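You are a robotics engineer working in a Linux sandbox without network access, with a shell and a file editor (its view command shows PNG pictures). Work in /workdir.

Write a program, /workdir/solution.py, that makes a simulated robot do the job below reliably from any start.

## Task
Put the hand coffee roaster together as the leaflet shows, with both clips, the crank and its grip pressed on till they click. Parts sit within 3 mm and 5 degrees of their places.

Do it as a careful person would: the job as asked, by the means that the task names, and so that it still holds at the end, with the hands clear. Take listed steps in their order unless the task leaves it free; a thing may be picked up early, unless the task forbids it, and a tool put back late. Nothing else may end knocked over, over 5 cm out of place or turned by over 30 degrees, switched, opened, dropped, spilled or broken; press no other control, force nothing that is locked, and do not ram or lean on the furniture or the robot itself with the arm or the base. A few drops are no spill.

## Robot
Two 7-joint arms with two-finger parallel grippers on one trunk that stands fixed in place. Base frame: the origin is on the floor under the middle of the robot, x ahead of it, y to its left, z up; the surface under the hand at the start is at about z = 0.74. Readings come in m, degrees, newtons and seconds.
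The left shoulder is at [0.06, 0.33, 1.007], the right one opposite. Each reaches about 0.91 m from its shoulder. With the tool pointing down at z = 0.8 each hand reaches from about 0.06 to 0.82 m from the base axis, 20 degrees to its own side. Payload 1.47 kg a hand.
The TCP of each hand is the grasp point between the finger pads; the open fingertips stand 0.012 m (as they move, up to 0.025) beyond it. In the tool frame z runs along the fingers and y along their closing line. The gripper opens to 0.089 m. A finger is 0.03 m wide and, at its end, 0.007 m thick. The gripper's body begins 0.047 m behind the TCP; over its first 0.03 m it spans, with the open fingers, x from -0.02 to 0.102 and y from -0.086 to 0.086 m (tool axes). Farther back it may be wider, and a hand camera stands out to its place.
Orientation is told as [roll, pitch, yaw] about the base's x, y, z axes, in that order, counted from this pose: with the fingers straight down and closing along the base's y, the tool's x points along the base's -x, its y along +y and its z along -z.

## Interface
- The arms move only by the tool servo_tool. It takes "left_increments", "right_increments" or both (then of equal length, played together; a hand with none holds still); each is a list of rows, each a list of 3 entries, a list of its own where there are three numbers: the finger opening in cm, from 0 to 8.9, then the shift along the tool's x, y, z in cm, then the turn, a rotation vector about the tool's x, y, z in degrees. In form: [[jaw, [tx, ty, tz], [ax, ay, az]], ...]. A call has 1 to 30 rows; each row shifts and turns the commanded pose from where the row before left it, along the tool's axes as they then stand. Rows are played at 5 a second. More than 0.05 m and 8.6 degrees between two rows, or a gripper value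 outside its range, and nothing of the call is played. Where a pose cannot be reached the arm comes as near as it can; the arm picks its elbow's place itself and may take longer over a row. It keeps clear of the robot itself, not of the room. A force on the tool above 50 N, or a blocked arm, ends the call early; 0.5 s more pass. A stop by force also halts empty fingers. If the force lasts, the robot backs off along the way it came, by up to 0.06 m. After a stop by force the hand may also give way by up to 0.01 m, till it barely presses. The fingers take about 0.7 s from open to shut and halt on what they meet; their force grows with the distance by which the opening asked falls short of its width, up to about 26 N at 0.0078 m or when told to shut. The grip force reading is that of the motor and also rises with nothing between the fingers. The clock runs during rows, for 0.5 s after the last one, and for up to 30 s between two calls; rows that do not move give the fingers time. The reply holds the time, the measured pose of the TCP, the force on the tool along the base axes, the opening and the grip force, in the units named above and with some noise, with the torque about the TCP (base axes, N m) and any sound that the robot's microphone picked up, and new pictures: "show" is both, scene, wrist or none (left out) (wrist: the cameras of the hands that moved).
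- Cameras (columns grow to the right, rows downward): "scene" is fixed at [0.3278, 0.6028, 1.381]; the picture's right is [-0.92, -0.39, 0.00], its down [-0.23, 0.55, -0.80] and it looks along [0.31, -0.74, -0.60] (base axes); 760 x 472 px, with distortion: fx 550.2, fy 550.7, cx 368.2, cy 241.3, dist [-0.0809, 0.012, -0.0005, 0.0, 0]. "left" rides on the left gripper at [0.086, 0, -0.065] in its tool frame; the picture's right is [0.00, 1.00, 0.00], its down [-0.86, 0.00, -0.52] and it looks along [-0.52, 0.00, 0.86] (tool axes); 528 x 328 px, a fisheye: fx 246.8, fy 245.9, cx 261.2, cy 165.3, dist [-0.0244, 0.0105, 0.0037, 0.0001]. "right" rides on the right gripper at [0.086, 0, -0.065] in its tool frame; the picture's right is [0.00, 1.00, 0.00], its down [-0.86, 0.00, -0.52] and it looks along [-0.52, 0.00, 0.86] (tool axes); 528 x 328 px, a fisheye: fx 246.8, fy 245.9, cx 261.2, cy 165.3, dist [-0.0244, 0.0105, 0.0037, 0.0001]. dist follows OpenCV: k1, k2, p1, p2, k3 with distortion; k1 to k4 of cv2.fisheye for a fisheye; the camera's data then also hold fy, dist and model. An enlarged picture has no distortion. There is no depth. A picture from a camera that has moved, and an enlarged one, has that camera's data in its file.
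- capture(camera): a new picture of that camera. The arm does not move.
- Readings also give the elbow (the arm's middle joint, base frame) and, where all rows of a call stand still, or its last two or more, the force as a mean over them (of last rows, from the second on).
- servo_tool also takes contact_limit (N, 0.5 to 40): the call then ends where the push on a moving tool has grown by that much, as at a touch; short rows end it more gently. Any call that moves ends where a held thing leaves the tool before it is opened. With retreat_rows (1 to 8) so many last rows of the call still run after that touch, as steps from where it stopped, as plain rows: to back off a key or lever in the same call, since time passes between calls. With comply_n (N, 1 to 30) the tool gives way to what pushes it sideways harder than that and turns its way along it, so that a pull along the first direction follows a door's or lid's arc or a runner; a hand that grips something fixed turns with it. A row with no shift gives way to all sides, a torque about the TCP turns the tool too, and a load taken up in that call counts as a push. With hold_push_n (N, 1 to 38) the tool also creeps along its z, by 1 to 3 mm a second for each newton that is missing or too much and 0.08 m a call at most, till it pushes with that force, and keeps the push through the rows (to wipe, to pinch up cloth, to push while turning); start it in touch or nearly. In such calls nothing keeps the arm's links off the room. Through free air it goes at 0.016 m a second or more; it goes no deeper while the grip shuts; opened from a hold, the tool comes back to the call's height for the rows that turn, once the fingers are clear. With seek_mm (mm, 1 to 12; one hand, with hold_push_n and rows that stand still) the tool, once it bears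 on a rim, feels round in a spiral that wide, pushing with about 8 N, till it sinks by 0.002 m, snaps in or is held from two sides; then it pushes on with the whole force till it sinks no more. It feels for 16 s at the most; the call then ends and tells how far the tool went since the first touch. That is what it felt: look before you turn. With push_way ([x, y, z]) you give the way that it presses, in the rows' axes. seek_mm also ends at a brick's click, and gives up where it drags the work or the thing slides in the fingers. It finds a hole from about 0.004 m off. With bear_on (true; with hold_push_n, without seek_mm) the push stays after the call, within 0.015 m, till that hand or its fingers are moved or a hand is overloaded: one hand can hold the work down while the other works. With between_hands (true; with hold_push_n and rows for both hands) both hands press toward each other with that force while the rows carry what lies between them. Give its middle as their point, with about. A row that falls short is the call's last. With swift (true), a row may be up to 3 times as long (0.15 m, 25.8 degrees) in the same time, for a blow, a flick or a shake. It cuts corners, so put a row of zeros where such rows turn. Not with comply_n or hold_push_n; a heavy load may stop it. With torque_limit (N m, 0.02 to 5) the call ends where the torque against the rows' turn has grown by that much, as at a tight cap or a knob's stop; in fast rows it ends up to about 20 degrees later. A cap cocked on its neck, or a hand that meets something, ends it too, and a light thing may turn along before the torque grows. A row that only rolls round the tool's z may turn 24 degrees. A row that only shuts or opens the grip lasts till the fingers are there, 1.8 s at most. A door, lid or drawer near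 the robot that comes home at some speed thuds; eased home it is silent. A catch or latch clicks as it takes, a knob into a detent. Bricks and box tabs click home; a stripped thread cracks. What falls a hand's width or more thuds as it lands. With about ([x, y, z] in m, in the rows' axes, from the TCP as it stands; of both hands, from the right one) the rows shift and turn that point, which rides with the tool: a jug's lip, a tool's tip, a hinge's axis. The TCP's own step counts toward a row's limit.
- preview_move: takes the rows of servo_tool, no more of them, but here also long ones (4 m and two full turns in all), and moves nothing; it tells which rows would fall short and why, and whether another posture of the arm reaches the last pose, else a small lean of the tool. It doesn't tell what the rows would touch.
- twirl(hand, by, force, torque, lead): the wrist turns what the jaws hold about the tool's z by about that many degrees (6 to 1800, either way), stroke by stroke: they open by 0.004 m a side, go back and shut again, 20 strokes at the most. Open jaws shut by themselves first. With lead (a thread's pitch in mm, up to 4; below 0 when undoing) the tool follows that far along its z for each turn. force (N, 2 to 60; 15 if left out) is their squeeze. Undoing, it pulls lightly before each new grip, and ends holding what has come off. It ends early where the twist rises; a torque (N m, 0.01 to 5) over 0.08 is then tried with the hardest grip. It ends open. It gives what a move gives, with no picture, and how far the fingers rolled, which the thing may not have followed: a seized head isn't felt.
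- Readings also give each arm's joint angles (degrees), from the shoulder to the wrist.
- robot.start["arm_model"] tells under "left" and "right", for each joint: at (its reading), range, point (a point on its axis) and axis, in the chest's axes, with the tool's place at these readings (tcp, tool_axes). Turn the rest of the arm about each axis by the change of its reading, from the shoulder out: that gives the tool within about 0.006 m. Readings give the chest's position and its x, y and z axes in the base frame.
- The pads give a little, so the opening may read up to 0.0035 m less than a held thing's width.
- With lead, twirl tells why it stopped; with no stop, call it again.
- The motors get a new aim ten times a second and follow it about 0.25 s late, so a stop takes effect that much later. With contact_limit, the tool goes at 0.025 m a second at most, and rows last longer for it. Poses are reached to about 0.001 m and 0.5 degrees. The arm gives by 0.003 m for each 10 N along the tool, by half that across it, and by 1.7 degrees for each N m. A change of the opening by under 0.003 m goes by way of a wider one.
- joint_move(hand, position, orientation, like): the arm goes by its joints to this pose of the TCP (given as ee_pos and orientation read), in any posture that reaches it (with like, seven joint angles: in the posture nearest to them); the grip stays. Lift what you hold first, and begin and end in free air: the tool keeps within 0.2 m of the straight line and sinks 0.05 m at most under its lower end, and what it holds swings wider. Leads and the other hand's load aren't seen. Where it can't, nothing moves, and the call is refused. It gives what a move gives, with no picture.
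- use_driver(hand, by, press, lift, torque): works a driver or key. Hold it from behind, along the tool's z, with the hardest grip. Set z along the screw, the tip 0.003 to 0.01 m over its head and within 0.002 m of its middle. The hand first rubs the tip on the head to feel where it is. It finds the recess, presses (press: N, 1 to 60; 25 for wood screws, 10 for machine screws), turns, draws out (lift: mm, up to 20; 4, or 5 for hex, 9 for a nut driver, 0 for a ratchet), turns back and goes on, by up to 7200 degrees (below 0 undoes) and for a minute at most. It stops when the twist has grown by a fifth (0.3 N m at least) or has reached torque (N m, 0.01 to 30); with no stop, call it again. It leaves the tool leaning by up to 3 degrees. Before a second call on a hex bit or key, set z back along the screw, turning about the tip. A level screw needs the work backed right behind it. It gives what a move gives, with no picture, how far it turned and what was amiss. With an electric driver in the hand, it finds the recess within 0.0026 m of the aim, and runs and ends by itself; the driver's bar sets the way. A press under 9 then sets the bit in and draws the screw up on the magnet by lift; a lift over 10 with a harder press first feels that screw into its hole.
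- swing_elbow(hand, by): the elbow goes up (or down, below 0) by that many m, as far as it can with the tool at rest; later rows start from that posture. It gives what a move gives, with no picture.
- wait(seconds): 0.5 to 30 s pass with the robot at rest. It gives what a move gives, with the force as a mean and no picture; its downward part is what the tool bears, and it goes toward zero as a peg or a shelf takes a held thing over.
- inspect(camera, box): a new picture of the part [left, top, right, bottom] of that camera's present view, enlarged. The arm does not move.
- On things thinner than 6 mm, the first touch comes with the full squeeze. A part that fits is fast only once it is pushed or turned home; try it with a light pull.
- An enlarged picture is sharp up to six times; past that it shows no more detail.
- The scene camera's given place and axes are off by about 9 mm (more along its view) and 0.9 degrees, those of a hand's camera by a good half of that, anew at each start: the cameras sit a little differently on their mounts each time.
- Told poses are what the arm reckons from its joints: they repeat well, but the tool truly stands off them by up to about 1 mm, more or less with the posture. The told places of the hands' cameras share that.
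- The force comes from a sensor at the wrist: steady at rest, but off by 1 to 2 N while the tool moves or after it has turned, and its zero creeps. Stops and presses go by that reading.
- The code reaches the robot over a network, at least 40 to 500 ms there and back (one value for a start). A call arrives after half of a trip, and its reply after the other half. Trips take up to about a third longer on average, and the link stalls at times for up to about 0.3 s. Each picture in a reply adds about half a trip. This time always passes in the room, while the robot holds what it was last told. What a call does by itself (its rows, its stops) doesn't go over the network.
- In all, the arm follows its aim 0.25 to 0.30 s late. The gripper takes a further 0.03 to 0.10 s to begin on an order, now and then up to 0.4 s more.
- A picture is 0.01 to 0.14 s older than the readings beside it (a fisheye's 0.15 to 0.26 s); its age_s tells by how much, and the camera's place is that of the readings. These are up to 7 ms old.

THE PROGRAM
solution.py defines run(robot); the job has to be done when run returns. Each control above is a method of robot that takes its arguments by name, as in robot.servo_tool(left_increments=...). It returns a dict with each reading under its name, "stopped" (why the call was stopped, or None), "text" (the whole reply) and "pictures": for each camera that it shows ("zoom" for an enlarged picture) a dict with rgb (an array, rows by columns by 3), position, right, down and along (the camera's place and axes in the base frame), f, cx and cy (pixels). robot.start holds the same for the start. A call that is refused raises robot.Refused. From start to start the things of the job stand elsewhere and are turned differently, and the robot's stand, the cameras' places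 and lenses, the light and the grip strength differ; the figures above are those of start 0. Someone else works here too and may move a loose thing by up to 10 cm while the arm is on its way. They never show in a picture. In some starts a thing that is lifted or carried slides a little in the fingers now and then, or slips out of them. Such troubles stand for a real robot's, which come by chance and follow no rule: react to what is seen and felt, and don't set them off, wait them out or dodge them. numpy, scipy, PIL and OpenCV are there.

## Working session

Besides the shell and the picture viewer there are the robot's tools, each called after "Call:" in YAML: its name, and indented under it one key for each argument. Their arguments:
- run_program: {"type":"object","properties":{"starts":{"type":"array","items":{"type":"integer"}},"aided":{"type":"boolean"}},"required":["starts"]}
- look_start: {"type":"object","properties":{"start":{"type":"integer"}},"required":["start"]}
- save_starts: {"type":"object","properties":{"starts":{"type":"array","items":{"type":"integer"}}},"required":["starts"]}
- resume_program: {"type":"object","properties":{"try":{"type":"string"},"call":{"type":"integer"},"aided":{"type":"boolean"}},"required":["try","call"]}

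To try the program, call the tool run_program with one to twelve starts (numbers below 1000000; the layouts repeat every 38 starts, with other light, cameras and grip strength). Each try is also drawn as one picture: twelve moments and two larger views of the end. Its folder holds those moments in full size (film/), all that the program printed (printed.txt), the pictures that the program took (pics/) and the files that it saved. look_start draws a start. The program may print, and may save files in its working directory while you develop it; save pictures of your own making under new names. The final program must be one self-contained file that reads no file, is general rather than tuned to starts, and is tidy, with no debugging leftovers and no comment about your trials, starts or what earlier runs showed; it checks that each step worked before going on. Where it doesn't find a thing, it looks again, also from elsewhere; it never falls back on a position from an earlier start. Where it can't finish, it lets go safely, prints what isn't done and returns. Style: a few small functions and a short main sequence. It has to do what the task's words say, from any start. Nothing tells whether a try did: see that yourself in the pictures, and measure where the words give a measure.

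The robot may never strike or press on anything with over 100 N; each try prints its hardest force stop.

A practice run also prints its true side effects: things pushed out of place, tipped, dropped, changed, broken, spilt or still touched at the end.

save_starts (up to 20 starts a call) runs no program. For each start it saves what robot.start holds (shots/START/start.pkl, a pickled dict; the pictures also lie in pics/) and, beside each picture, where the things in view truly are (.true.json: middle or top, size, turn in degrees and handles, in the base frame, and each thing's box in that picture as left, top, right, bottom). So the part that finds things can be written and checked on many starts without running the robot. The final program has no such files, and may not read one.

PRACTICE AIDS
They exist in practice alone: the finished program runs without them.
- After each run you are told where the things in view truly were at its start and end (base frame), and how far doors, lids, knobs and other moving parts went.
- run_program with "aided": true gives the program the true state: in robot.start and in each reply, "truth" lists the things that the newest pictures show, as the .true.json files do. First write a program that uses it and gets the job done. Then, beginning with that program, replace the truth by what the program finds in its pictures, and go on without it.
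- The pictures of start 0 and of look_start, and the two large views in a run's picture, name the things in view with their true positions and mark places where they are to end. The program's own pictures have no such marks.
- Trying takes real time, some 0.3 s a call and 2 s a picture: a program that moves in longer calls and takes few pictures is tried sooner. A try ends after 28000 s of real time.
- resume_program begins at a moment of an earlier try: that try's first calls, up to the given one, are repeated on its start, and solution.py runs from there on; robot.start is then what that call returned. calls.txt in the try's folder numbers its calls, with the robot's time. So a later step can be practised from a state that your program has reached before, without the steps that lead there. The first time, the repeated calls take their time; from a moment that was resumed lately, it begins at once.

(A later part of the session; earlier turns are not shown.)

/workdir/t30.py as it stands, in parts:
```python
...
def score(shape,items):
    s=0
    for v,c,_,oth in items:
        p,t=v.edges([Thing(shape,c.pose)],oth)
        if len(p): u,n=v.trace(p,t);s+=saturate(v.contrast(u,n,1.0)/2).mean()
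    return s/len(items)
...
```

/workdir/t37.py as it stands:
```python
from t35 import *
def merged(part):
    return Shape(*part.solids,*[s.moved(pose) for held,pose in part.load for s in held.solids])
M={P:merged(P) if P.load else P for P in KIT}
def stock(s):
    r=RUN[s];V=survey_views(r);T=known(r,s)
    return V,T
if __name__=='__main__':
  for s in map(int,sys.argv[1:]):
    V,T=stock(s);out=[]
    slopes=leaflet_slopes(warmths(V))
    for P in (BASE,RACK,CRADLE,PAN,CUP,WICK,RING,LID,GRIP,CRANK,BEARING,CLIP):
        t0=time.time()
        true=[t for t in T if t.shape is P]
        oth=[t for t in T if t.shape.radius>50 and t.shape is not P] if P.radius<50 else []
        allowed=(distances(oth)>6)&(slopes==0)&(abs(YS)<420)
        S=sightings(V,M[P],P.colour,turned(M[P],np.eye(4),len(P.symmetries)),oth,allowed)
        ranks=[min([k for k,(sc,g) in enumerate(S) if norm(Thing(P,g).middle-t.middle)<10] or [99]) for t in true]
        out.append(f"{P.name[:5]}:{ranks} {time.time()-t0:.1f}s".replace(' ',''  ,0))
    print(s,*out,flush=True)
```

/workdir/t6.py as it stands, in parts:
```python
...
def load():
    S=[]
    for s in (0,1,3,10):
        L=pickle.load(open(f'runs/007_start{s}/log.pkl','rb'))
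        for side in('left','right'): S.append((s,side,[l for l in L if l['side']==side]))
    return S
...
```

```bash
cd /workdir && export OMP_NUM_THREADS=1 OPENBLAS_NUM_THREADS=1 && (nohup python3 t38.py f3.pkl 6 7 8 9 > o1.txt 2>&1 & nohup python3 t38.py f4.pkl 16 17 18 19 > o2.txt 2>&1 &) ; cat > t39.py <<'E'
import pickle,sys,numpy as np,glob
np.set_printoptions(precision=2,suppress=True,linewidth=200)
R=[r for f in sorted(glob.glob('f[1-4].pkl')) for r in pickle.load(open(f,'rb')) if len(r['F'])]
for r in R:
    F=r['F'];w=F[:,-1]/F[:,-1].sum();r['m']=w@F;r['n']=len(F)
    r['sup'],r['prec'],r['base']=r['m'][:3]
def margins(score,verbose=False):
    for P in dict.fromkeys(r['part'] for r in R):
        out=[]
        for s in dict.fromkeys(r['s'] for r in R):
            C=[r for r in R if r['part']==P and r['s']==s]
            if not C: continue
            good={}
            for r in C:
                if r['ok']:
                    key=[k for k in good if np.linalg.norm(np.array(k)-r['pose'][:2,3])<20] or [tuple(r['pose'][:2,3])]
                    good[key[0]]=max(good.get(key[0],0),score(r))
            bad=[r for r in C if not r['ok'] and not r['what']]
            b=max(bad,key=score) if bad else None
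            g=min(good.values()) if len(good)>=max(1,C[0]['need']) else -1
            out.append('%2d/%2d'%(100*g,100*score(b) if b else 0)+('!' if b and score(b)>g else ' '))
        print('%-8s'%P[:8],*out)
if __name__=='__main__':
    print('joint');margins(lambda r:r['joint'])
    print('sup');margins(lambda r:r['sup'])
    print('prec');margins(lambda r:r['prec'])
    print('sup*prec');margins(lambda r:r['sup']*r['prec'])
E
python3 t39.py
```

```text
joint
base     57/ 0  45/24  58/37  63/19  57/25  65/36  61/23  60/24  59/ 0  62/25  57/ 0  60/31 
rack     54/34  60/20  49/25  65/24  53/17  58/24  63/21  58/17  61/21  62/22  62/18  55/13 
cradle   45/ 0  46/24  45/19  42/ 0  55/25  53/ 0  53/38  41/26  45/27  51/27  49/ 0  55/28 
chaff pa 60/26  52/ 0  41/23  47/24  43/23  47/20  50/21  41/25  49/ 0  49/27  44/25  54/22 
burner c 65/33  57/41  58/25  75/33  61/35  65/32  73/40  65/35  69/33  65/34  64/36  68/30 
snuffer  70/44  61/58  63/44  66/45  52/46  77/45  69/45  57/42  75/49  74/40  65/48  67/46 
wick     78/38  61/ 0  47/46  87/29  74/32  84/37  79/23  84/22  84/28  84/28  59/36  77/37 
grip     65/47  67/52  -100/48! 53/34  61/41  71/38  62/45  62/27  54/41  62/37  44/44! 62/43 
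bearing  48/36  46/47! 38/53! 42/37  48/46  54/38  46/41  44/33  46/42  43/45! 39/41! 48/37 
flame ri 57/45  49/30  55/33  55/24  53/32  64/23  55/38  61/24  46/28  56/22  44/26  50/44 
crank    59/34  36/34  52/29  61/38  44/44! 71/25  64/36  51/29  61/40  63/31  53/44  66/38 
clip     58/57  42/58! 40/44! 49/43  44/61! 43/42  55/52  43/46! 44/55! 55/44  39/56! 53/38 
sup
base     62/ 0  64/24  69/44  70/20  63/25  67/38  64/24  65/27  66/ 0  67/27  62/ 0  62/32 
rack     63/35  66/19  63/28  65/27  60/18  65/27  65/22  60/20  63/21  63/24  64/22  57/13 
cradle   46/ 0  48/31  45/24  52/ 0  56/25  55/ 0  58/38  49/30  58/29  54/27  50/ 0  57/29 
chaff pa 61/30  56/ 0  55/27  49/26  49/25  48/22  56/25  45/27  56/ 0  55/28  53/28  55/22 
burner c 74/33  67/41  65/25  75/34  66/34  69/33  72/40  68/36  72/35  76/34  72/36  71/34 
snuffer  71/46  76/58  80/46  75/46  79/47  79/44  70/47  74/42  79/50  83/40  77/49  72/44 
wick     84/42  85/ 0  72/46  90/29  80/38  86/37  85/27  85/33  84/28  89/28  74/38  80/38 
grip     68/48  71/53  -100/59! 63/37  67/44  72/39  63/45  69/38  54/46  74/38  57/46  66/44 
bearing  54/39  48/39  45/53! 53/35  51/48  55/40  48/41  49/32  49/42  48/52! 52/41  49/40 
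flame ri 65/46  56/31  61/33  58/25  55/32  65/26  57/38  61/25  56/30  59/23  59/26  50/44 
crank    65/34  37/34  63/29  70/41  65/47  76/26  68/36  61/30  65/41  73/29  67/45  69/40 
clip     62/58  45/58! 46/49! 52/48  49/58! 48/49! 50/52! 53/44  47/55! 54/49  44/55! 52/43 
prec
base     92/ 0  91/77  90/79  93/68  87/75  92/81  92/75  93/84  91/ 0  94/77  92/ 0  91/77 
rack     82/39  80/65  80/73  84/67  81/53  78/74  86/58  80/62  77/67  76/65  82/60  81/41 
cradle   35/ 0  40/41! 41/67! 40/ 0  50/55! 32/ 0  46/61! 47/36  37/47! 32/39! 41/ 0  47/53!
chaff pa 92/73  87/ 0  84/80  82/72  82/83! 83/70  88/73  83/58  87/ 0  92/58  77/64  85/56 
burner c 90/67  84/68  78/73  87/75  90/73  82/70  88/73  83/72  86/71  87/73  83/65  81/64 
snuffer  92/71  85/73  90/76  84/72  88/81  87/74  91/73  77/68  76/83! 87/71  84/71  75/67 
wick     85/66  82/ 0  81/81  94/50  88/70  89/61  86/66  95/65  92/70  92/45  86/53  85/68 
grip     83/71  90/74  -100/82! 86/71  90/74  91/73  84/72  86/71  84/82  89/71  81/65  84/72 
bearing  84/82  89/87  91/92! 85/82  93/86  94/82  87/82  93/80  92/89  90/84  86/84  92/85 
flame ri 67/75! 83/74  62/73! 73/62  44/67! 72/53  70/73! 61/62! 82/74  71/74! 75/74  59/70!
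crank    85/86! 76/83! 89/85  88/83  87/80  95/83  94/82  87/77  85/84  92/80  89/85  85/78 
clip     82/90! 86/85  82/79  81/77  84/88! 83/80  75/85! 84/78  79/88! 81/84! 56/85! 81/80 
sup*prec
base     58/ 0  59/19  62/30  66/14  55/19  62/30  59/15  61/22  61/ 0  64/20  58/ 0  57/24 
rack     52/13  53/13  50/21  55/18  49/ 9  51/20  56/12  48/12  49/14  48/16  53/13  47/ 5 
cradle   16/ 0  19/13  18/16  21/ 0  28/14  18/ 0  27/23  23/11  22/14  17/10  20/ 0  27/15 
chaff pa 56/22  49/ 0  46/17  41/18  40/20  40/15  49/18  37/15  49/ 0  51/16  41/18  47/12 
burner c 66/20  56/26  51/18  65/25  60/22  57/23  64/29  57/26  62/21  66/25  60/23  58/21 
snuffer  65/31  65/36  72/36  63/33  70/34  69/31  64/31  57/29  60/35  73/29  65/32  54/28 
wick     72/28  70/ 0  59/32  85/13  71/23  77/22  74/15  81/21  78/20  82/12  64/19  68/26 
grip     57/34  65/40  -100/49! 55/25  60/32  66/28  53/32  59/25  45/38  67/27  46/30  56/31 
bearing  47/26  44/34  43/39  45/29  48/41  52/32  41/32  47/25  46/35  44/39  46/32  45/30 
flame ri 44/33  46/23  38/24  43/14  25/21  47/14  40/28  37/14  46/22  42/17  44/19  30/31!
crank    55/27  28/27  57/23  62/30  57/37  72/20  64/27  54/23  56/33  67/23  60/35  59/30 
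clip     54/50  39/49! 38/37  42/35  44/51! 42/40  38/35  47/34  37/46! 44/34  24/40! 42/31 
```

```bash
cd /workdir && cat > t40.py <<'E'
from t39 import *
for P in ('clip','crank','flame ring','bearing block','grip'):
    print(P)
    C=[r for r in R if r['part']==P]
    G=np.array([r['m'] for r in C if r['ok']]);f=lambda m:np.r_[m[:2],m[3:6],m[3:6]-m[6:9],m[9]*100]
    print('  good lo',np.percentile([f(m) for m in G],3,axis=0),'\n       hi',np.percentile([f(m) for m in G],97,axis=0))
    for r in sorted([r for r in C if not r['ok'] and not r['what']],key=lambda r:-r['sup']*r['prec'])[:10 if P=='clip' else 5]:
        print('  bad',r['s'],r['k'],r['pose'][:2,3].round(),r['n'],f(r['m']))
print([ (r['s'],r['k']) for r in R if r['part']=='clip' and r['ok']])
E
python3 t40.py
```

```text
clip
  good lo [ 0.37  0.37 -0.2  -0.1   4.56  0.07  0.04 -0.68  1.16] 
       hi [ 0.63  0.91  0.01 -0.    5.33  0.19  0.14  0.04  2.86]
  bad 4 16 [ 332. -307.] 1 [ 0.58  0.88  0.25  0.09  4.82  0.03  0.03 -0.16  0.56]
  bad 0 19 [ 894. -331.] 1 [ 0.57  0.89 -0.15 -0.1   4.71 -0.02 -0.02 -0.07  0.44]
  bad 1 3 [233. -76.] 1 [ 0.58  0.86 -0.03 -0.02  4.08  0.24  0.15 -1.22  0.4 ]
  bad 0 1 [232. -75.] 1 [ 0.59  0.84  0.03  0.    4.16  0.16  0.08 -1.11  0.4 ]
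  bad 0 15 [ 876. -329.] 1 [ 0.55  0.9  -0.14 -0.09  4.72 -0.01 -0.01 -0.07  0.59]
  bad 12 22 [ 325. -306.] 1 [ 0.53  0.88  0.28  0.14  4.23  0.02  0.02 -0.08  0.62]
  bad 12 9 [ 280. -306.] 1 [ 0.55  0.85  0.3   0.13  4.53  0.04  0.02 -0.14  0.59]
  bad 12 26 [ 914. -308.] 1 [ 0.56  0.8   0.1   0.03  4.42  0.02  0.01 -0.21  1.67]
  bad 4 3 [ 287. -307.] 1 [ 0.57  0.78  0.17  0.05  5.13  0.03  0.01 -0.03  0.48]
  bad 4 19 [837.  89.] 3 [ 0.53  0.83 -0.04 -0.03  4.85  0.    0.   -0.02  1.37]
crank
  good lo [ 0.48  0.8  -0.12 -0.07  4.57  0.07  0.04 -0.44  1.01] 
       hi [ 0.75  0.95 -0.   -0.01  5.18  0.15  0.09 -0.16  2.14]
  bad 4 0 [ 701. -306.] 2 [ 0.47  0.8  -0.    0.    4.95  0.    0.   -0.38  0.53]
  bad 14 10 [662. 394.] 2 [ 0.46  0.76  0.01  0.01  4.48  0.15  0.08 -0.25  2.18]
  bad 12 1 [ 705. -306.] 3 [ 0.4   0.82  0.16  0.07  4.43  0.14  0.07 -1.04  0.43]
  bad 12 5 [ 917. -207.] 2 [0.42 0.8  0.04 0.   5.46 0.   0.   0.09 2.  ]
  bad 4 3 [ 715. -302.] 2 [ 0.42  0.78 -0.05 -0.04  5.01 -0.03 -0.03 -0.25  0.63]
flame ring
  good lo [ 0.37  0.55 -0.14 -0.08  4.5   0.12  0.06 -0.61  1.36] 
       hi [0.65 0.83 0.02 0.01 5.12 0.19 0.11 0.02 3.21]
  bad 0 2 [785. 385.] 1 [ 0.47  0.71 -0.08 -0.06  5.04  0.04  0.02  0.74  1.79]
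  bad 15 1 [733. 384.] 1 [ 0.44  0.71 -0.06 -0.08  5.07  0.03  0.    0.75  1.63]
  bad 15 3 [733. 384.] 1 [ 0.44  0.71 -0.06 -0.08  5.07  0.03  0.    0.75  1.63]
  bad 10 6 [731. 329.] 1 [ 0.39  0.73  0.02  0.02  4.16 -0.4  -0.23 -0.16  3.61]
  bad 0 4 [783. 390.] 1 [ 0.45  0.62 -0.07 -0.06  5.    0.05  0.02  0.71  2.06]
bearing block
  good lo [ 0.41  0.82  0.18  0.03  4.95  0.32  0.12 -0.32  1.15] 
       hi [0.6  0.96 0.74 0.16 5.35 0.94 0.27 0.26 2.06]
  bad 4 4 [ 665. -305.] 2 [ 0.49  0.85  0.05  0.02  4.93  0.02  0.   -0.47  0.54]
  bad 2 16 [280. 419.] 1 [ 0.53  0.75  0.3   0.11  4.68 -0.01  0.01 -0.01  0.63]
  bad 13 25 [835. 281.] 1 [ 0.53  0.74  0.11  0.03  4.42 -0.06 -0.02 -0.59  2.09]
  bad 4 21 [ 695. -306.] 2 [ 0.46  0.79 -0.05 -0.04  5.07 -0.04 -0.04 -0.19  0.63]
  bad 12 3 [ 660. -305.] 2 [ 0.42  0.84  0.18  0.09  4.42  0.15  0.08 -1.06  0.54]
grip
  good lo [ 0.56  0.82  0.13  0.09  4.51  0.3   0.2  -0.74  0.99] 
       hi [ 0.74  0.91  0.46  0.25  5.07  0.68  0.39 -0.13  2.66]
  bad 2 1 [469. -91.] 4 [ 0.6   0.82  0.2   0.12  4.82  0.37  0.23 -0.61  0.76]
  bad 1 9 [527. 359.] 2 [ 0.54  0.75  0.28  0.17  4.38  0.57  0.33 -0.36  1.72]
  bad 1 1 [527. 359.] 2 [ 0.54  0.75  0.28  0.17  4.38  0.57  0.33 -0.36  1.72]
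  bad 12 0 [528. 408.] 2 [ 0.46  0.82  0.41  0.25  4.57  0.61  0.36 -0.36  1.36]
  bad 0 2 [525. 311.] 2 [ 0.49  0.72  0.43  0.26  4.61  0.58  0.35 -0.4   1.76]
[(0, 0), (0, 2), (0, 28), (1, 0), (1, 4), (1, 9), (1, 20), (2, 6), (2, 12), (3, 0), (3, 3), (3, 18), (4, 1), (4, 28), (5, 10), (5, 16), (10, 0), (10, 1), (10, 2), (10, 13), (11, 7), (11, 16), (12, 8), (12, 12), (12, 19), (13, 4), (13, 10), (14, 0), (14, 2), (15, 1), (15, 7)]
```

```bash
cd /workdir && cat > t41.py <<'E'
from t39 import *
for P in dict.fromkeys(r['part'] for r in R):
    G=np.concatenate([r['F'] for r in R if r['ok'] and r['part']==P and r['k']<3 or r['ok'] and r['part']==P=='clip'])
    print('%-14s'%P,len(G),'dW',np.percentile(G[:,3]-G[:,6],[0,5,50,95,100]),'dB',np.percentile(G[:,5]-G[:,8],[0,5,50,95,100]),'sup',np.percentile(G[:,0],[0,5,50]),'prec',np.percentile(G[:,1],[0,5,50]))
B={'burner cup':(.25,9),'snuffer lid':(.25,9),'grip':(.25,9),'bearing block':(.25,9),'clip':(.06,.3),'crank':(.06,.3),'flame ring':(.06,.3),'wick':(.1,.6)}
def sc(r):
    F=r['F'];lo,hi=B.get(r['part'],(-9,9));d=F[:,3]-F[:,6]
    c=np.clip((d-lo)/(.6*abs(lo))+1,0,1)*np.clip((hi-d)/.1+1,0,1)
    return (F[:,0]*F[:,1]*c*F[:,-1]).sum()/F[:,-1].sum()*(r['pose'][0,3]>270)*len(F)/(len(F)+.2)
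margins(sc)
for r in sorted([r for r in R if not r['ok'] and not r['what'] and r['part'] in('clip','flame ring','crank','bearing block')],key=lambda r:-sc(r))[:14]: print(r['part'],r['s'],r['pose'][:2,3].round(),r['n'],'%.2f'%sc(r),r['m'][:2],r['m'][3:6]-r['m'][6:9])
E
python3 t41.py
```

```text
base           68 dW [0.04 0.08 0.13 0.2  0.24] dB [-0.74 -0.57 -0.26 -0.06  0.13] sup [0.48 0.53 0.66] prec [0.57 0.73 0.92]
rack           70 dW [0.29 0.43 0.57 0.75 0.8 ] dB [-0.81 -0.62 -0.23  0.21  0.38] sup [0.41 0.5  0.63] prec [0.54 0.6  0.8 ]
cradle         55 dW [0.01 0.04 0.13 0.32 0.35] dB [-0.73 -0.52 -0.05  0.63  0.68] sup [0.2  0.39 0.52] prec [0.18 0.24 0.44]
chaff pan      69 dW [-0.07 -0.04  0.07  0.2   0.27] dB [-0.78 -0.6   0.02  0.81  0.92] sup [0.29 0.43 0.55] prec [0.31 0.49 0.83]
burner cup     44 dW [0.15 0.35 0.85 1.22 1.23] dB [-0.73 -0.65 -0.22  0.44  0.63] sup [0.44 0.61 0.72] prec [0.57 0.7  0.86]
snuffer lid    58 dW [0.07 0.27 0.67 0.87 0.97] dB [-0.92 -0.4   0.03  0.3   0.46] sup [0.58 0.67 0.76] prec [0.51 0.57 0.85]
wick           58 dW [0.04 0.12 0.22 0.32 0.34] dB [-0.4  -0.08  0.45  0.7   0.83] sup [0.47 0.67 0.83] prec [0.53 0.69 0.87]
grip           59 dW [0.13 0.19 0.46 0.73 0.77] dB [-1.12 -1.05 -0.51  0.09  0.19] sup [0.43 0.48 0.68] prec [0.71 0.78 0.86]
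bearing block  94 dW [0.05 0.33 0.66 1.05 1.12] dB [-0.74 -0.53 -0.17  0.5   0.68] sup [0.35 0.43 0.51] prec [0.68 0.83 0.93]
flame ring     63 dW [0.09 0.1  0.15 0.2  0.23] dB [-0.9  -0.76 -0.25  0.13  0.15] sup [0.27 0.31 0.6 ] prec [0.22 0.39 0.7 ]
crank          57 dW [0.   0.03 0.12 0.18 0.24] dB [-0.74 -0.52 -0.31 -0.12 -0.07] sup [0.48 0.53 0.68] prec [0.59 0.74 0.9 ]
clip           108 dW [-0.02  0.06  0.13  0.2   0.21] dB [-1.17 -0.88 -0.25  0.12  0.3 ] sup [0.27 0.36 0.54] prec [0.35 0.46 0.85]
base     56/ 0  56/16  60/29  63/13  53/16  60/29  57/14  59/20  58/ 0  60/18  56/ 0  55/23 
rack     50/12  51/11  48/20  52/17  47/ 9  49/19  54/11  46/12  47/13  46/15  51/12  45/ 5 
cradle   15/ 0  17/12  17/16  21/ 0  27/11  17/ 0  26/19  22/10  20/12  16/10  19/ 0  25/15 
chaff pa 54/21  47/ 0  42/16  39/17  39/18  39/15  47/18  36/15  47/ 0  49/15  39/17  45/10 
burner c 63/17  51/12  49/ 4  54/ 3  54/15  55/ 6  58/19  52/ 1  56/15  56/ 3  56/19  56/16 
snuffer  59/28  62/32  66/32  57/30  66/28  66/29  58/28  48/26  56/29  61/25  63/29  52/25 
wick     69/14  68/ 0  46/11  77/11  68/21  72/12  69/ 0  73/16  65/ 0  75/ 0  61/18  66/13 
grip     53/31  58/36  -100/47! 38/23  58/28  62/24  48/29  49/23  39/34  64/24  44/28  53/28 
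bearing  45/24  41/28  41/28  42/16  46/26  48/24  40/26  45/17  44/28  41/21  42/27  41/25 
flame ri 42/15  44/16  35/ 4  40/ 6  22/11  44/ 7  37/10  33/ 4  44/16  38/14  41/ 6  27/ 8 
crank    51/21  26/12  48/20  40/ 6  49/23  70/11  58/12  51/18  50/31  47/21  53/32  53/27 
clip     49/19  35/32  36/27  40/23  40/25  41/21  34/29  33/24  34/27  41/24  25/28! 40/28 
clip 1 [ 888. -351.] 1 0.32 [0.51 0.78] [ 0.06  0.05 -0.45]
crank 14 [662. 394.] 2 0.32 [0.46 0.76] [ 0.15  0.08 -0.25]
crank 12 [ 705. -306.] 3 0.31 [0.4  0.82] [ 0.14  0.07 -1.04]
clip 10 [788. 138.] 3 0.30 [0.4 0.8] [0.09 0.02 0.54]
bearing block 12 [796. 364.] 1 0.29 [0.41 0.85] [0.31 0.2  0.04]
clip 15 [658. 324.] 2 0.29 [0.43 0.73] [0.1  0.06 0.06]
clip 14 [798. 140.] 3 0.29 [0.38 0.8 ] [0.17 0.07 0.21]
bearing block 1 [780. 355.] 1 0.29 [0.4  0.86] [0.42 0.23 0.58]
bearing block 2 [845. 421.] 1 0.28 [0.4  0.85] [0.3  0.15 0.13]
clip 12 [ 672. -306.] 2 0.28 [0.53 0.58] [ 0.12  0.06 -0.98]
crank 15 [661. 343.] 2 0.28 [0.41 0.75] [0.11 0.07 0.13]
clip 10 [ 496. -366.] 2 0.28 [0.39 0.77] [0.07 0.02 0.07]
crank 15 [655. 343.] 2 0.27 [0.38 0.78] [0.11 0.07 0.09]
clip 2 [ 843. -256.] 2 0.27 [0.45 0.66] [ 0.1   0.06 -0.81]
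```

```bash
cd /workdir
cat judge.py; python3 judge.py 011 | cut -c1-330 | head -40; grep -h -A3 "slipped\|left the tool" runs/0{09,10,11}_*/log.txt | grep -i "SEARCH" | cut -c1-260
```

```text
import pickle,sys,glob,numpy as np
# judge.py run-prefix : final true offsets of each part from its place (aided runs)
NOM={'chaff pan':[(0,0,21)],'brass burner cup':[(0,0,28)],'felt wick pad':[(0,0,25.5)],'black flame ring':[(0,0,43)],'snuffer lid':[(0,0,54.5)],
'red drum stand':[(62,0,66),(-62,0,66)],'copper wind shield':[(0,35.4,36),(0,-35.4,36)],'brass bearing block':[(62,0,106),(-62,0,106)],'pierced steel drum':[(9.5,0,107)],
'black keeper clip':[(62,0,122.5),(-62,0,122.5)],'roaster crank':[(92,0,89)]}
def last(T,k): n=T[k][-1][0];return [x for x in T[k] if x[0]==n]
for d in sorted(glob.glob(f'/workdir/runs/{sys.argv[1]}_start*'),key=lambda d:int(d.split('start')[-1])):
    try: T=pickle.load(open(d+'/truth.pkl','rb'))
    except Exception: continue
    row=[]
    for k,ps in NOM.items():
        for n,c,y,t in last(T,k) if k in T else []:
            b=[x for x in T['iron roaster base'] if x[0]<=n][-1];a=np.radians(b[2]);v=1000*(np.array(c)-b[1])
            r=np.array([v[0]*np.cos(a)+v[1]*np.sin(a),-v[0]*np.sin(a)+v[1]*np.cos(a),1000*c[2]-740]);e=min((r-p for p in ps),key=np.linalg.norm)
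            row.append(f"{k.split()[-1][:5]} {np.linalg.norm(e):.1f}"+('!' if np.linalg.norm(e)>2.5 else ''))
    print(d.split('start')[-1].rjust(2),' '.join(row))
 3 pan 1.4 cup 2.8! pad 3.6! ring 3.6! lid 3.6! stand 1.0 stand 1.0 shiel 1.6 shiel 0.4 block 2.0 block 1.0 drum 3.5! clip 1.1 clip 2.1 crank 3.0!
 4 pan 1.0 cup 1.0 pad 2.1 ring 2.0 lid 2.1 stand 0.0 stand 1.0 shiel 0.4 shiel 371.0! block 1.0 block 2.2 drum 3.5! clip 379.9! clip 2.1 crank 3.2!
 5 pan 1.0 cup 1.0 pad 0.5 ring 2.2 lid 2.1 stand 0.8 stand 1.2 shiel 0.2 shiel 0.2 block 2.0 block 0.8 drum 3.7! clip 1.3 clip 2.0 crank 3.3!
 7 pan 1.0 cup 2.0 pad 2.1 ring 3.0! lid 3.0! stand 1.6 stand 0.8 shiel 0.2 shiel 0.9 block 2.3 block 0.8 drum 4.3! clip 2.4 clip 0.9 crank 4.1!
 8 pan 1.0 cup 1.0 pad 1.1 ring 2.2 lid 2.1 stand 0.8 stand 0.2 shiel 0.9 shiel 0.2 block 0.8 block 0.8 drum 17.6! clip 0.9 clip 0.9 crank 121.8!
 9 pan 1.0 cup 2.2 pad 2.1 ring 2.2 lid 3.2! stand 1.0 stand 0.8 shiel 1.2 shiel 1.2 block 1.1 block 2.1 drum 4.4! clip 0.9 clip 3.0! crank 3.7!
14 pan 266.7! cup 5.7! pad 6.4! ring 6.5! lid 6.8! stand 9.8! stand 0.5 shiel 0.7 shiel 0.3 block 186.6! block 240.1! drum 295.5! clip 196.0! clip 168.4! crank 158.7!
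15 pan 1.0 cup 1.0 pad 1.5 ring 1.4 lid 1.5 stand 1.0 stand 0.8 shiel 1.2 shiel 236.2! block 0.8 block 2.0 drum 3.7! clip 2.0 clip 1.3 crank 4.1!
16 pan 1.4 cup 2.0 pad 1.1 ring 2.0 lid 3.0! stand 1.0 stand 0.4 shiel 0.7 shiel 0.5 block 0.7 block 2.5! drum 4.3! clip 0.6 clip 1.4 crank 4.0!
17 pan 1.0 cup 1.4 pad 1.5 ring 0.0 lid 1.1 stand 237.6! stand 245.7! shiel 150.6! shiel 177.3! block 172.2! block 266.6! drum 387.8! clip 130.6! clip 127.2! crank 217.2!
18 pan 1.0 cup 1.4 pad 1.1 ring 1.0 lid 1.5 stand 0.2 stand 0.2 shiel 0.7 shiel 227.1! block 0.8 block 1.2 drum 2.6! clip 151.5! clip 0.5 crank 2.1
19 pan 2.2 cup 3.2! pad 3.2! ring 3.2! lid 3.2! stand 1.0 stand 0.4 shiel 0.5 shiel 0.9 block 0.4 block 1.6 drum 3.4! clip 0.6 clip 1.7 crank 3.2!
[273 t=531 cpu=52]   SEARCH stand believed [616.2 101.7 873.7] true [(array([657., 131., 789.]), 62)]
[88 t=203 cpu=20]   SEARCH burner cup believed [764.6 297.8 809.6] true [(array([761., 295., 754.]), 0)]
[250 t=536 cpu=55]   SEARCH wind shield believed [725.4 191.1 826.9] true [(array([724., 189., 772.]), 3)]
[505 t=1049 cpu=123]   SEARCH crank believed [ 531.4 -116.5  830.3] true [(array([ 626., -113.,  749.]), 90)]
```

```bash
cd /workdir && grep -H "SEARCH" runs/0{10,11}_*/log.txt | sed 's/array//g; s/runs.//; s/.log.txt//' | cut -c1-230; grep -H "left the tool" runs/0{08,09,10,11}_*/log.txt | cut -c1-120; tail -3 runs/011_start3/log.txt | cut -c1-200
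```

```text
010_start10:[59 t=121 cpu=15]   SEARCH chaff pan believed [664. -37. 751.] true [(([664., -37., 751.]), 0)]
010_start10:[67 t=139 cpu=15]   SEARCH chaff pan believed [664. -37. 751.] true [(([664., -37., 751.]), 0)]
010_start10:[75 t=158 cpu=16]   SEARCH chaff pan believed [664. -37. 751.] true [(([664., -37., 751.]), 0)]
010_start10:[146 t=272 cpu=27]   SEARCH wick believed [ 435.6 -106.6  747.8] true [(([ 436., -107.,  748.]), 0)]
010_start10:[191 t=356 cpu=34]   SEARCH flame ring believed [446.4 -41.4 746.6] true [(([447., -42., 747.]), 0)]
010_start10:[219 t=416 cpu=38]   SEARCH flame ring believed [448.4 -43.3 747. ] true [(([448., -43., 747.]), 0)]
010_start10:[247 t=467 cpu=49]   SEARCH snuffer lid believed [837.  206.  750.8] true [(([837., 206., 751.]), 0)]
010_start10:[255 t=494 cpu=56]   SEARCH snuffer lid believed [837. 206. 751.] true [(([837., 206., 751.]), 0)]
010_start10:[265 t=519 cpu=61]   SEARCH snuffer lid believed [837. 206. 751.] true [(([837., 206., 751.]), 0)]
010_start10:[310 t=594 cpu=69]   SEARCH stand believed [631.4 173.3 801.8] true [(([630., 173., 802.]), 0)]
010_start10:[359 t=670 cpu=77]   SEARCH stand believed [632.  173.2 800.5] true [(([630., 173., 802.]), 0)]
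010_start10:[408 t=746 cpu=84]   SEARCH stand believed [631.  173.1 802.4] true [(([630., 173., 802.]), 0)]
010_start14:[89 t=158 cpu=18]   SEARCH chaff pan believed [ 623.6 -268.5  753.3] true [(([ 625., -270.,  751.]), 0)]
010_start14:[98 t=178 cpu=19]   SEARCH chaff pan believed [ 625. -270.  751.] true [(([ 625., -270.,  751.]), 0)]
010_start14:[106 t=194 cpu=20]   SEARCH chaff pan believed [ 625. -270.  751.] true [(([ 625., -270.,  751.]), 0)]
010_start14:[114 t=213 cpu=22]   SEARCH burner cup believed [385.  98. 754.] true [(([385.,  98., 754.]), 0)]
010_start14:[124 t=240 cpu=24]   SEARCH burner cup believed [385.  98. 754.] true [(([385.,  98., 754.]), 0)]
010_start14:[134 t=267 cpu=26]   SEARCH burner cup believed [385.  98. 754.] true [(([385.,  98., 754.]), 0)]
010_start14:[158 t=316 cpu=29]   SEARCH wick believed [652.   30.1 748.7] true [(([652.,  29., 748.]), 0)]
010_start14:[183 t=364 cpu=31]   SEARCH wick believed [652.4  30.4 748. ] true [(([651.,  29., 748.]), 0)]
010_start14:[209 t=420 cpu=34]   SEARCH wick believed [652.1  29.5 747.9] true [(([652.,  29., 748.]), 0)]
010_start14:[233 t=473 cpu=38]   SEARCH flame ring believed [ 448.6 -106.4  771. ] true [(([ 444., -107.,  747.]), 0)]
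010_start14:[256 t=516 cpu=40]   SEARCH snuffer lid believed [489.1 146.3 750.8] true [(([488., 146., 751.]), 0)]
010_start14:[280 t=563 cpu=42]   SEARCH snuffer lid believed [490.5 148.2 751. ] true [(([489., 147., 751.]), 0)]
010_start14:[304 t=607 cpu=44]   SEARCH snuffer lid believed [489.5 146.7 751.3] true [(([489., 146., 751.]), 0)]
010_start14:[354 t=688 cpu=54]   SEARCH stand believed [654.4 169.4 804.4] true [(([652., 168., 802.]), 0)]
010_start14:[381 t=737 cpu=57]   SEARCH stand believed [652.9 166.3 805.2] true [(([653., 168., 802.]), 0)]
010_start14:[405 t=784 cpu=58]   SEARCH stand believed [653.7 168.4 802.1] true [(([653., 168., 802.]), 0)]
010_start15:[218 t=427 cpu=46]   SEARCH stand believed [699.5 106.1 802. ] true [(([701., 107., 802.]), 0)]
010_start15:[267 t=512 cpu=54]   SEARCH stand believed [704.7 106.7 803.1] true [(([701., 108., 802.]), 0)]
010_start15:[358 t=678 cpu=70]   SEARCH wind shield believed [623.2 100.9 772.5] true [(([625., 101., 772.]), 0)]
010_start16:[150 t=258 cpu=34]   SEARCH flame ring believed [382.  242.1 749.4] true [(([383., 242., 747.]), 0)]
010_start16:[248 t=423 cpu=52]   SEARCH stand believed [692.9 214.6 799.7] true [(([693., 216., 802.]), 0)]
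010_start16:[297 t=500 cpu=59]   SEARCH stand believed [694.3 217.  800.5] true [(([694., 216., 802.]), 0)]
010_start16:[346 t=579 cpu=66]   SEARCH stand believed [692.9 214.4 798.9] true [(([693., 216., 802.]), 0)]
010_start17:[59 t=124 cpu=16]   SEARCH chaff pan believed [718. -85. 751.] true [(([718., -85., 751.]), 0)]
010_start17:[67 t=140 cpu=17]   SEARCH chaff pan believed [718. -85. 751.] true [(([718., -85., 751.]), 0)]
010_start17:[75 t=157 cpu=18]   SEARCH chaff pan believed [718. -85. 751.] true [(([718., -85., 751.]), 0)]
010_start17:[151 t=300 cpu=32]   SEARCH flame ring believed [488.6 -22.2 782. ] true [(([487., -22., 779.]), 0)]
010_start18:[223 t=397 cpu=43]   SEARCH stand believed [747.6 253.6 800.5] true [(([749., 253., 802.]), 0)]
010_start18:[272 t=480 cpu=50]   SEARCH stand believed [747.8 253.1 802.2] true [(([749., 253., 802.]), 0)]
010_start18:[321 t=560 cpu=57]   SEARCH stand believed [748.4 253.5 802.7] true [(([749., 253., 802.]), 0)]
010_start3:[172 t=302 cpu=33]   SEARCH snuffer lid believed [723.5 149.4 750.9] true [(([690.,  60., 751.]), 0)]
010_start3:[257 t=431 cpu=46]   SEARCH stand believed [697.2 274.5 800.7] true [(([698., 275., 802.]), 0)]
010_start4:[217 t=448 cpu=46]   SEARCH stand believed [763.2 188.7 800.5] true [(([764., 190., 802.]), 0)]
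010_start4:[266 t=542 cpu=53]   SEARCH stand believed [763.3 189.2 800.8] true [(([764., 190., 802.]), 0)]
010_start4:[315 t=636 cpu=60]   SEARCH stand believed [763.1 188.7 805.2] true [(([764., 190., 802.]), 0)]
010_start7:[112 t=202 cpu=20]   SEARCH chaff pan believed [ 340.  -239.9  750.2] true [(([ 340., -241.,  751.]), 0)]
010_start7:[122 t=229 cpu=21]   SEARCH chaff pan believed [ 340. -241.  751.] true [(([ 390., -222.,  751.]), 0)]
010_start7:[283 t=492 cpu=52]   SEARCH stand believed [761.8 221.  801.8] true [(([761., 221., 802.]), 0)]
010_start7:[332 t=567 cpu=59]   SEARCH stand believed [760.8 220.3 801.2] true [(([761., 220., 802.]), 0)]
010_start7:[381 t=643 cpu=67]   SEARCH stand believed [761.2 221.2 802.7] true [(([761., 221., 802.]), 0)]
010_start8:[207 t=409 cpu=44]   SEARCH stand believed [672.8 162.8 800.3] true [(([673., 164., 802.]), 0)]
010_start8:[256 t=495 cpu=51]   SEARCH stand believed [672.4 163.2 800.5] true [(([673., 164., 802.]), 0)]
010_start8:[273 t=531 cpu=52]   SEARCH stand believed [616.2 101.7 873.7] true [(([657., 131., 789.]), 62)]
010_start9:[201 t=363 cpu=41]   SEARCH snuffer lid believed [742.3  15.5 754.7] true [(([742.,  17., 751.]), 0)]
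010_start9:[281 t=492 cpu=54]   SEARCH stand believed [684.8 234.4 800.1] true [(([689., 232., 802.]), 0)]
010_start9:[330 t=576 cpu=61]   SEARCH stand believed [684.7 230.  799.9] true [(([688., 231., 802.]), 0)]
010_start9:[379 t=659 cpu=68]   SEARCH stand believed [686.6 230.8 801.6] true [(([689., 231., 802.]), 0)]
011_start14:[88 t=155 cpu=22]   SEARCH chaff pan believed [ 622.9 -268.5  753.9] true [(([ 624., -271.,  751.]), 0)]
011_start14:[137 t=230 cpu=31]   SEARCH chaff pan believed [ 622.3 -269.1  754.4] true [(([ 623., -271.,  751.]), 0)]
011_start14:[186 t=309 cpu=40]   SEARCH chaff pan believed [ 621.3 -268.8  752.2] true [(([ 622., -271.,  751.]), 0)]
011_start14:[194 t=328 cpu=42]   SEARCH burner cup believed [385.  98. 754.] true [(([385.,  98., 754.]), 0)]
011_start14:[372 t=617 cpu=79]   SEARCH wind shield believed [580.5 185.8 784.9] true [(([577., 183., 772.]), 0)]
011_start14:[480 t=808 cpu=105]   SEARCH bearing block believed [ 379.4 -226.4  751.6] true [(([ 381., -226.,  748.]), 0)]
011_start14:[529 t=882 cpu=113]   SEARCH bearing block believed [ 380.7 -225.9  754.2] true [(([ 382., -226.,  748.]), 0)]
011_start14:[578 t=956 cpu=122]   SEARCH bearing block believed [ 381.9 -226.9  749.8] true [(([ 383., -227.,  748.]), 0)]
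011_start15:[270 t=544 cpu=60]   SEARCH wind shield believed [663.5 103.9 772.2] true [(([663., 104., 772.]), 0)]
011_start15:[322 t=659 cpu=70]   SEARCH wind shield believed [664.3 102.9 772.4] true [(([664., 104., 772.]), 0)]
011_start15:[372 t=758 cpu=80]   SEARCH wind shield believed [664.9 100.1 769.5] true [(([664., 103., 772.]), 0)]
011_start16:[194 t=340 cpu=47]   SEARCH stand believed [693.  216.9 802.9] true [(([693., 216., 802.]), 0)]
011_start18:[269 t=506 cpu=65]   SEARCH wind shield believed [711.6 260.3 772.3] true [(([712., 261., 772.]), 0)]
011_start18:[320 t=610 cpu=76]   SEARCH wind shield believed [712.2 262.5 771.7] true [(([712., 261., 772.]), 0)]
011_start18:[371 t=712 cpu=87]   SEARCH wind shield believed [711.6 259.7 771.4] true [(([711., 260., 772.]), 0)]
011_start18:[440 t=850 cpu=109]   SEARCH clip believed [508.   72.  748.9] true [(([508.,  72., 749.]), 0)]
011_start18:[447 t=872 cpu=111]   SEARCH clip believed [508.  72. 749.] true [(([508.,  72., 749.]), 0)]
011_start18:[453 t=887 cpu=115]   SEARCH clip believed [508.  72. 749.] true [(([508.,  72., 749.]), 0)]
011_start18:[520 t=1032 cpu=144]   SEARCH grip believed [833.9 272.7 758.2] true []
011_start19:[145 t=284 cpu=36]   SEARCH snuffer lid believed [355.9  46.2 750.4] true [(([347., -27., 751.]), 0)]
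011_start3:[379 t=712 cpu=88]   SEARCH clip believed [ 561.2 -210.3  748.6] true [(([ 561., -211.,  749.]), 0)]
011_start4:[88 t=203 cpu=20]   SEARCH burner cup believed [764.6 297.8 809.6] true [(([761., 295., 754.]), 0)]
011_start4:[250 t=536 cpu=55]   SEARCH wind shield believed [725.4 191.1 826.9] true [(([724., 189., 772.]), 3)]
011_start4:[302 t=653 cpu=65]   SEARCH wind shield believed [723.7 182.  771.9] true [(([723., 186., 772.]), 0)]
011_start4:[351 t=757 cpu=76]   SEARCH wind shield believed [722.1 188.  771.6] true [(([724., 187., 772.]), 4)]
011_start4:[442 t=974 cpu=107]   SEARCH clip believed [779.   49.  748.9] true [(([779.,  49., 749.]), 0)]
011_start4:[449 t=999 cpu=111]   SEARCH clip believed [779.  49. 749.] true [(([779.,  49., 749.]), 0)]
011_start4:[455 t=1016 cpu=115]   SEARCH clip believed [779.  49. 749.] true [(([779.,  49., 749.]), 0)]
011_start7:[147 t=273 cpu=30]   SEARCH flame ring believed [625.6 -20.4 747. ] true [(([547., -46., 747.]), 0)]
011_start7:[303 t=557 cpu=67]   SEARCH wind shield believed [724.6 217.1 773.1] true [(([724., 218., 772.]), 0)]
011_start8:[128 t=265 cpu=30]   SEARCH flame ring believed [388.2 306.1 747.1] true [(([382., 375., 747.]), 0)]
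011_start8:[289 t=578 cpu=69]   SEARCH wind shield believed [634.7 165.4 771.9] true [(([635., 165., 772.]), 0)]
011_start8:[339 t=680 cpu=82]   SEARCH wind shield believed [634.4 164.9 771.8] true [(([635., 166., 772.]), 0)]
011_start8:[505 t=1049 cpu=123]   SEARCH crank believed [ 531.4 -116.5  830.3] true [(([ 626., -113.,  749.]), 90)]
011_start9:[414 t=830 cpu=101]   SEARCH grip believed [ 590.5 -192.5  758.2] true []
runs/008_start3/log.txt:[109 t=224 cpu=35] servo r 8  p [462.4  52.7 836.2] [ -0.2   0.  118.3] F [-1.7 -2.  -0.7] gap 0
runs/009_start6/log.txt:[251 t=545 cpu=56] servo r 15  p [ 564.1 -240.7  824. ] [  0.3   0.  129.1] F [-0.4 -0.3 -0.8] g
runs/009_start8/log.txt:[331 t=719 cpu=60] servo r 30  p [ 513.6 -154.2  914.8] [-10.8 -46.1  56.6] F [1.4 5.9 2.9] gap 
runs/010_start10/log.txt:[262 t=514 cpu=56] servo l 13  p [850.1 112.9 890.6] [  0.2  30.3 169.7] F [-0.3 -0.3  4.3] gap
runs/010_start3/log.txt:[302 t=504 cpu=53] servo l 22  p [643.2 229.7 934.7] [  0.2   0.1 153.4] F [-0.4  1.  -0.9] gap 
runs/010_start8/log.txt:[271 t=528 cpu=52] servo l 18  p [616.2 101.8 923.3] [  0.1   0.1 131.2] F [-0.2 -0.4  0.1] gap 
runs/011_start4/log.txt:[86 t=199 cpu=20] servo l 21  p [762.7 298.1 833.4] [  0.1   9.8 173.7] F [ 0.6 -0.3 -0.1] gap 0
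runs/011_start8/log.txt:[503 t=1046 cpu=123] servo r 7 {'contact_limit': 6} p [ 528.3 -134.5  843.9] [  -1.7   79.  -101
runs/011_start9/log.txt:[407 t=816 cpu=98] servo r 5  p [559.7 -85.  840.8] [  1.8 -78.5  97.3] F [ 0.6 -0.8 -0.2] gap 2
[471 t=897 cpu=107]   REG 338 check_seated grip 1 moved [0.  0.1 0.1 0.1 0.  0.1] at [470.8 -82.1 808.7] sup 0.51
[471 t=897 cpu=107]   astray [-1.2  0.2  0. ]
[471 t=897 cpu=107] END
```

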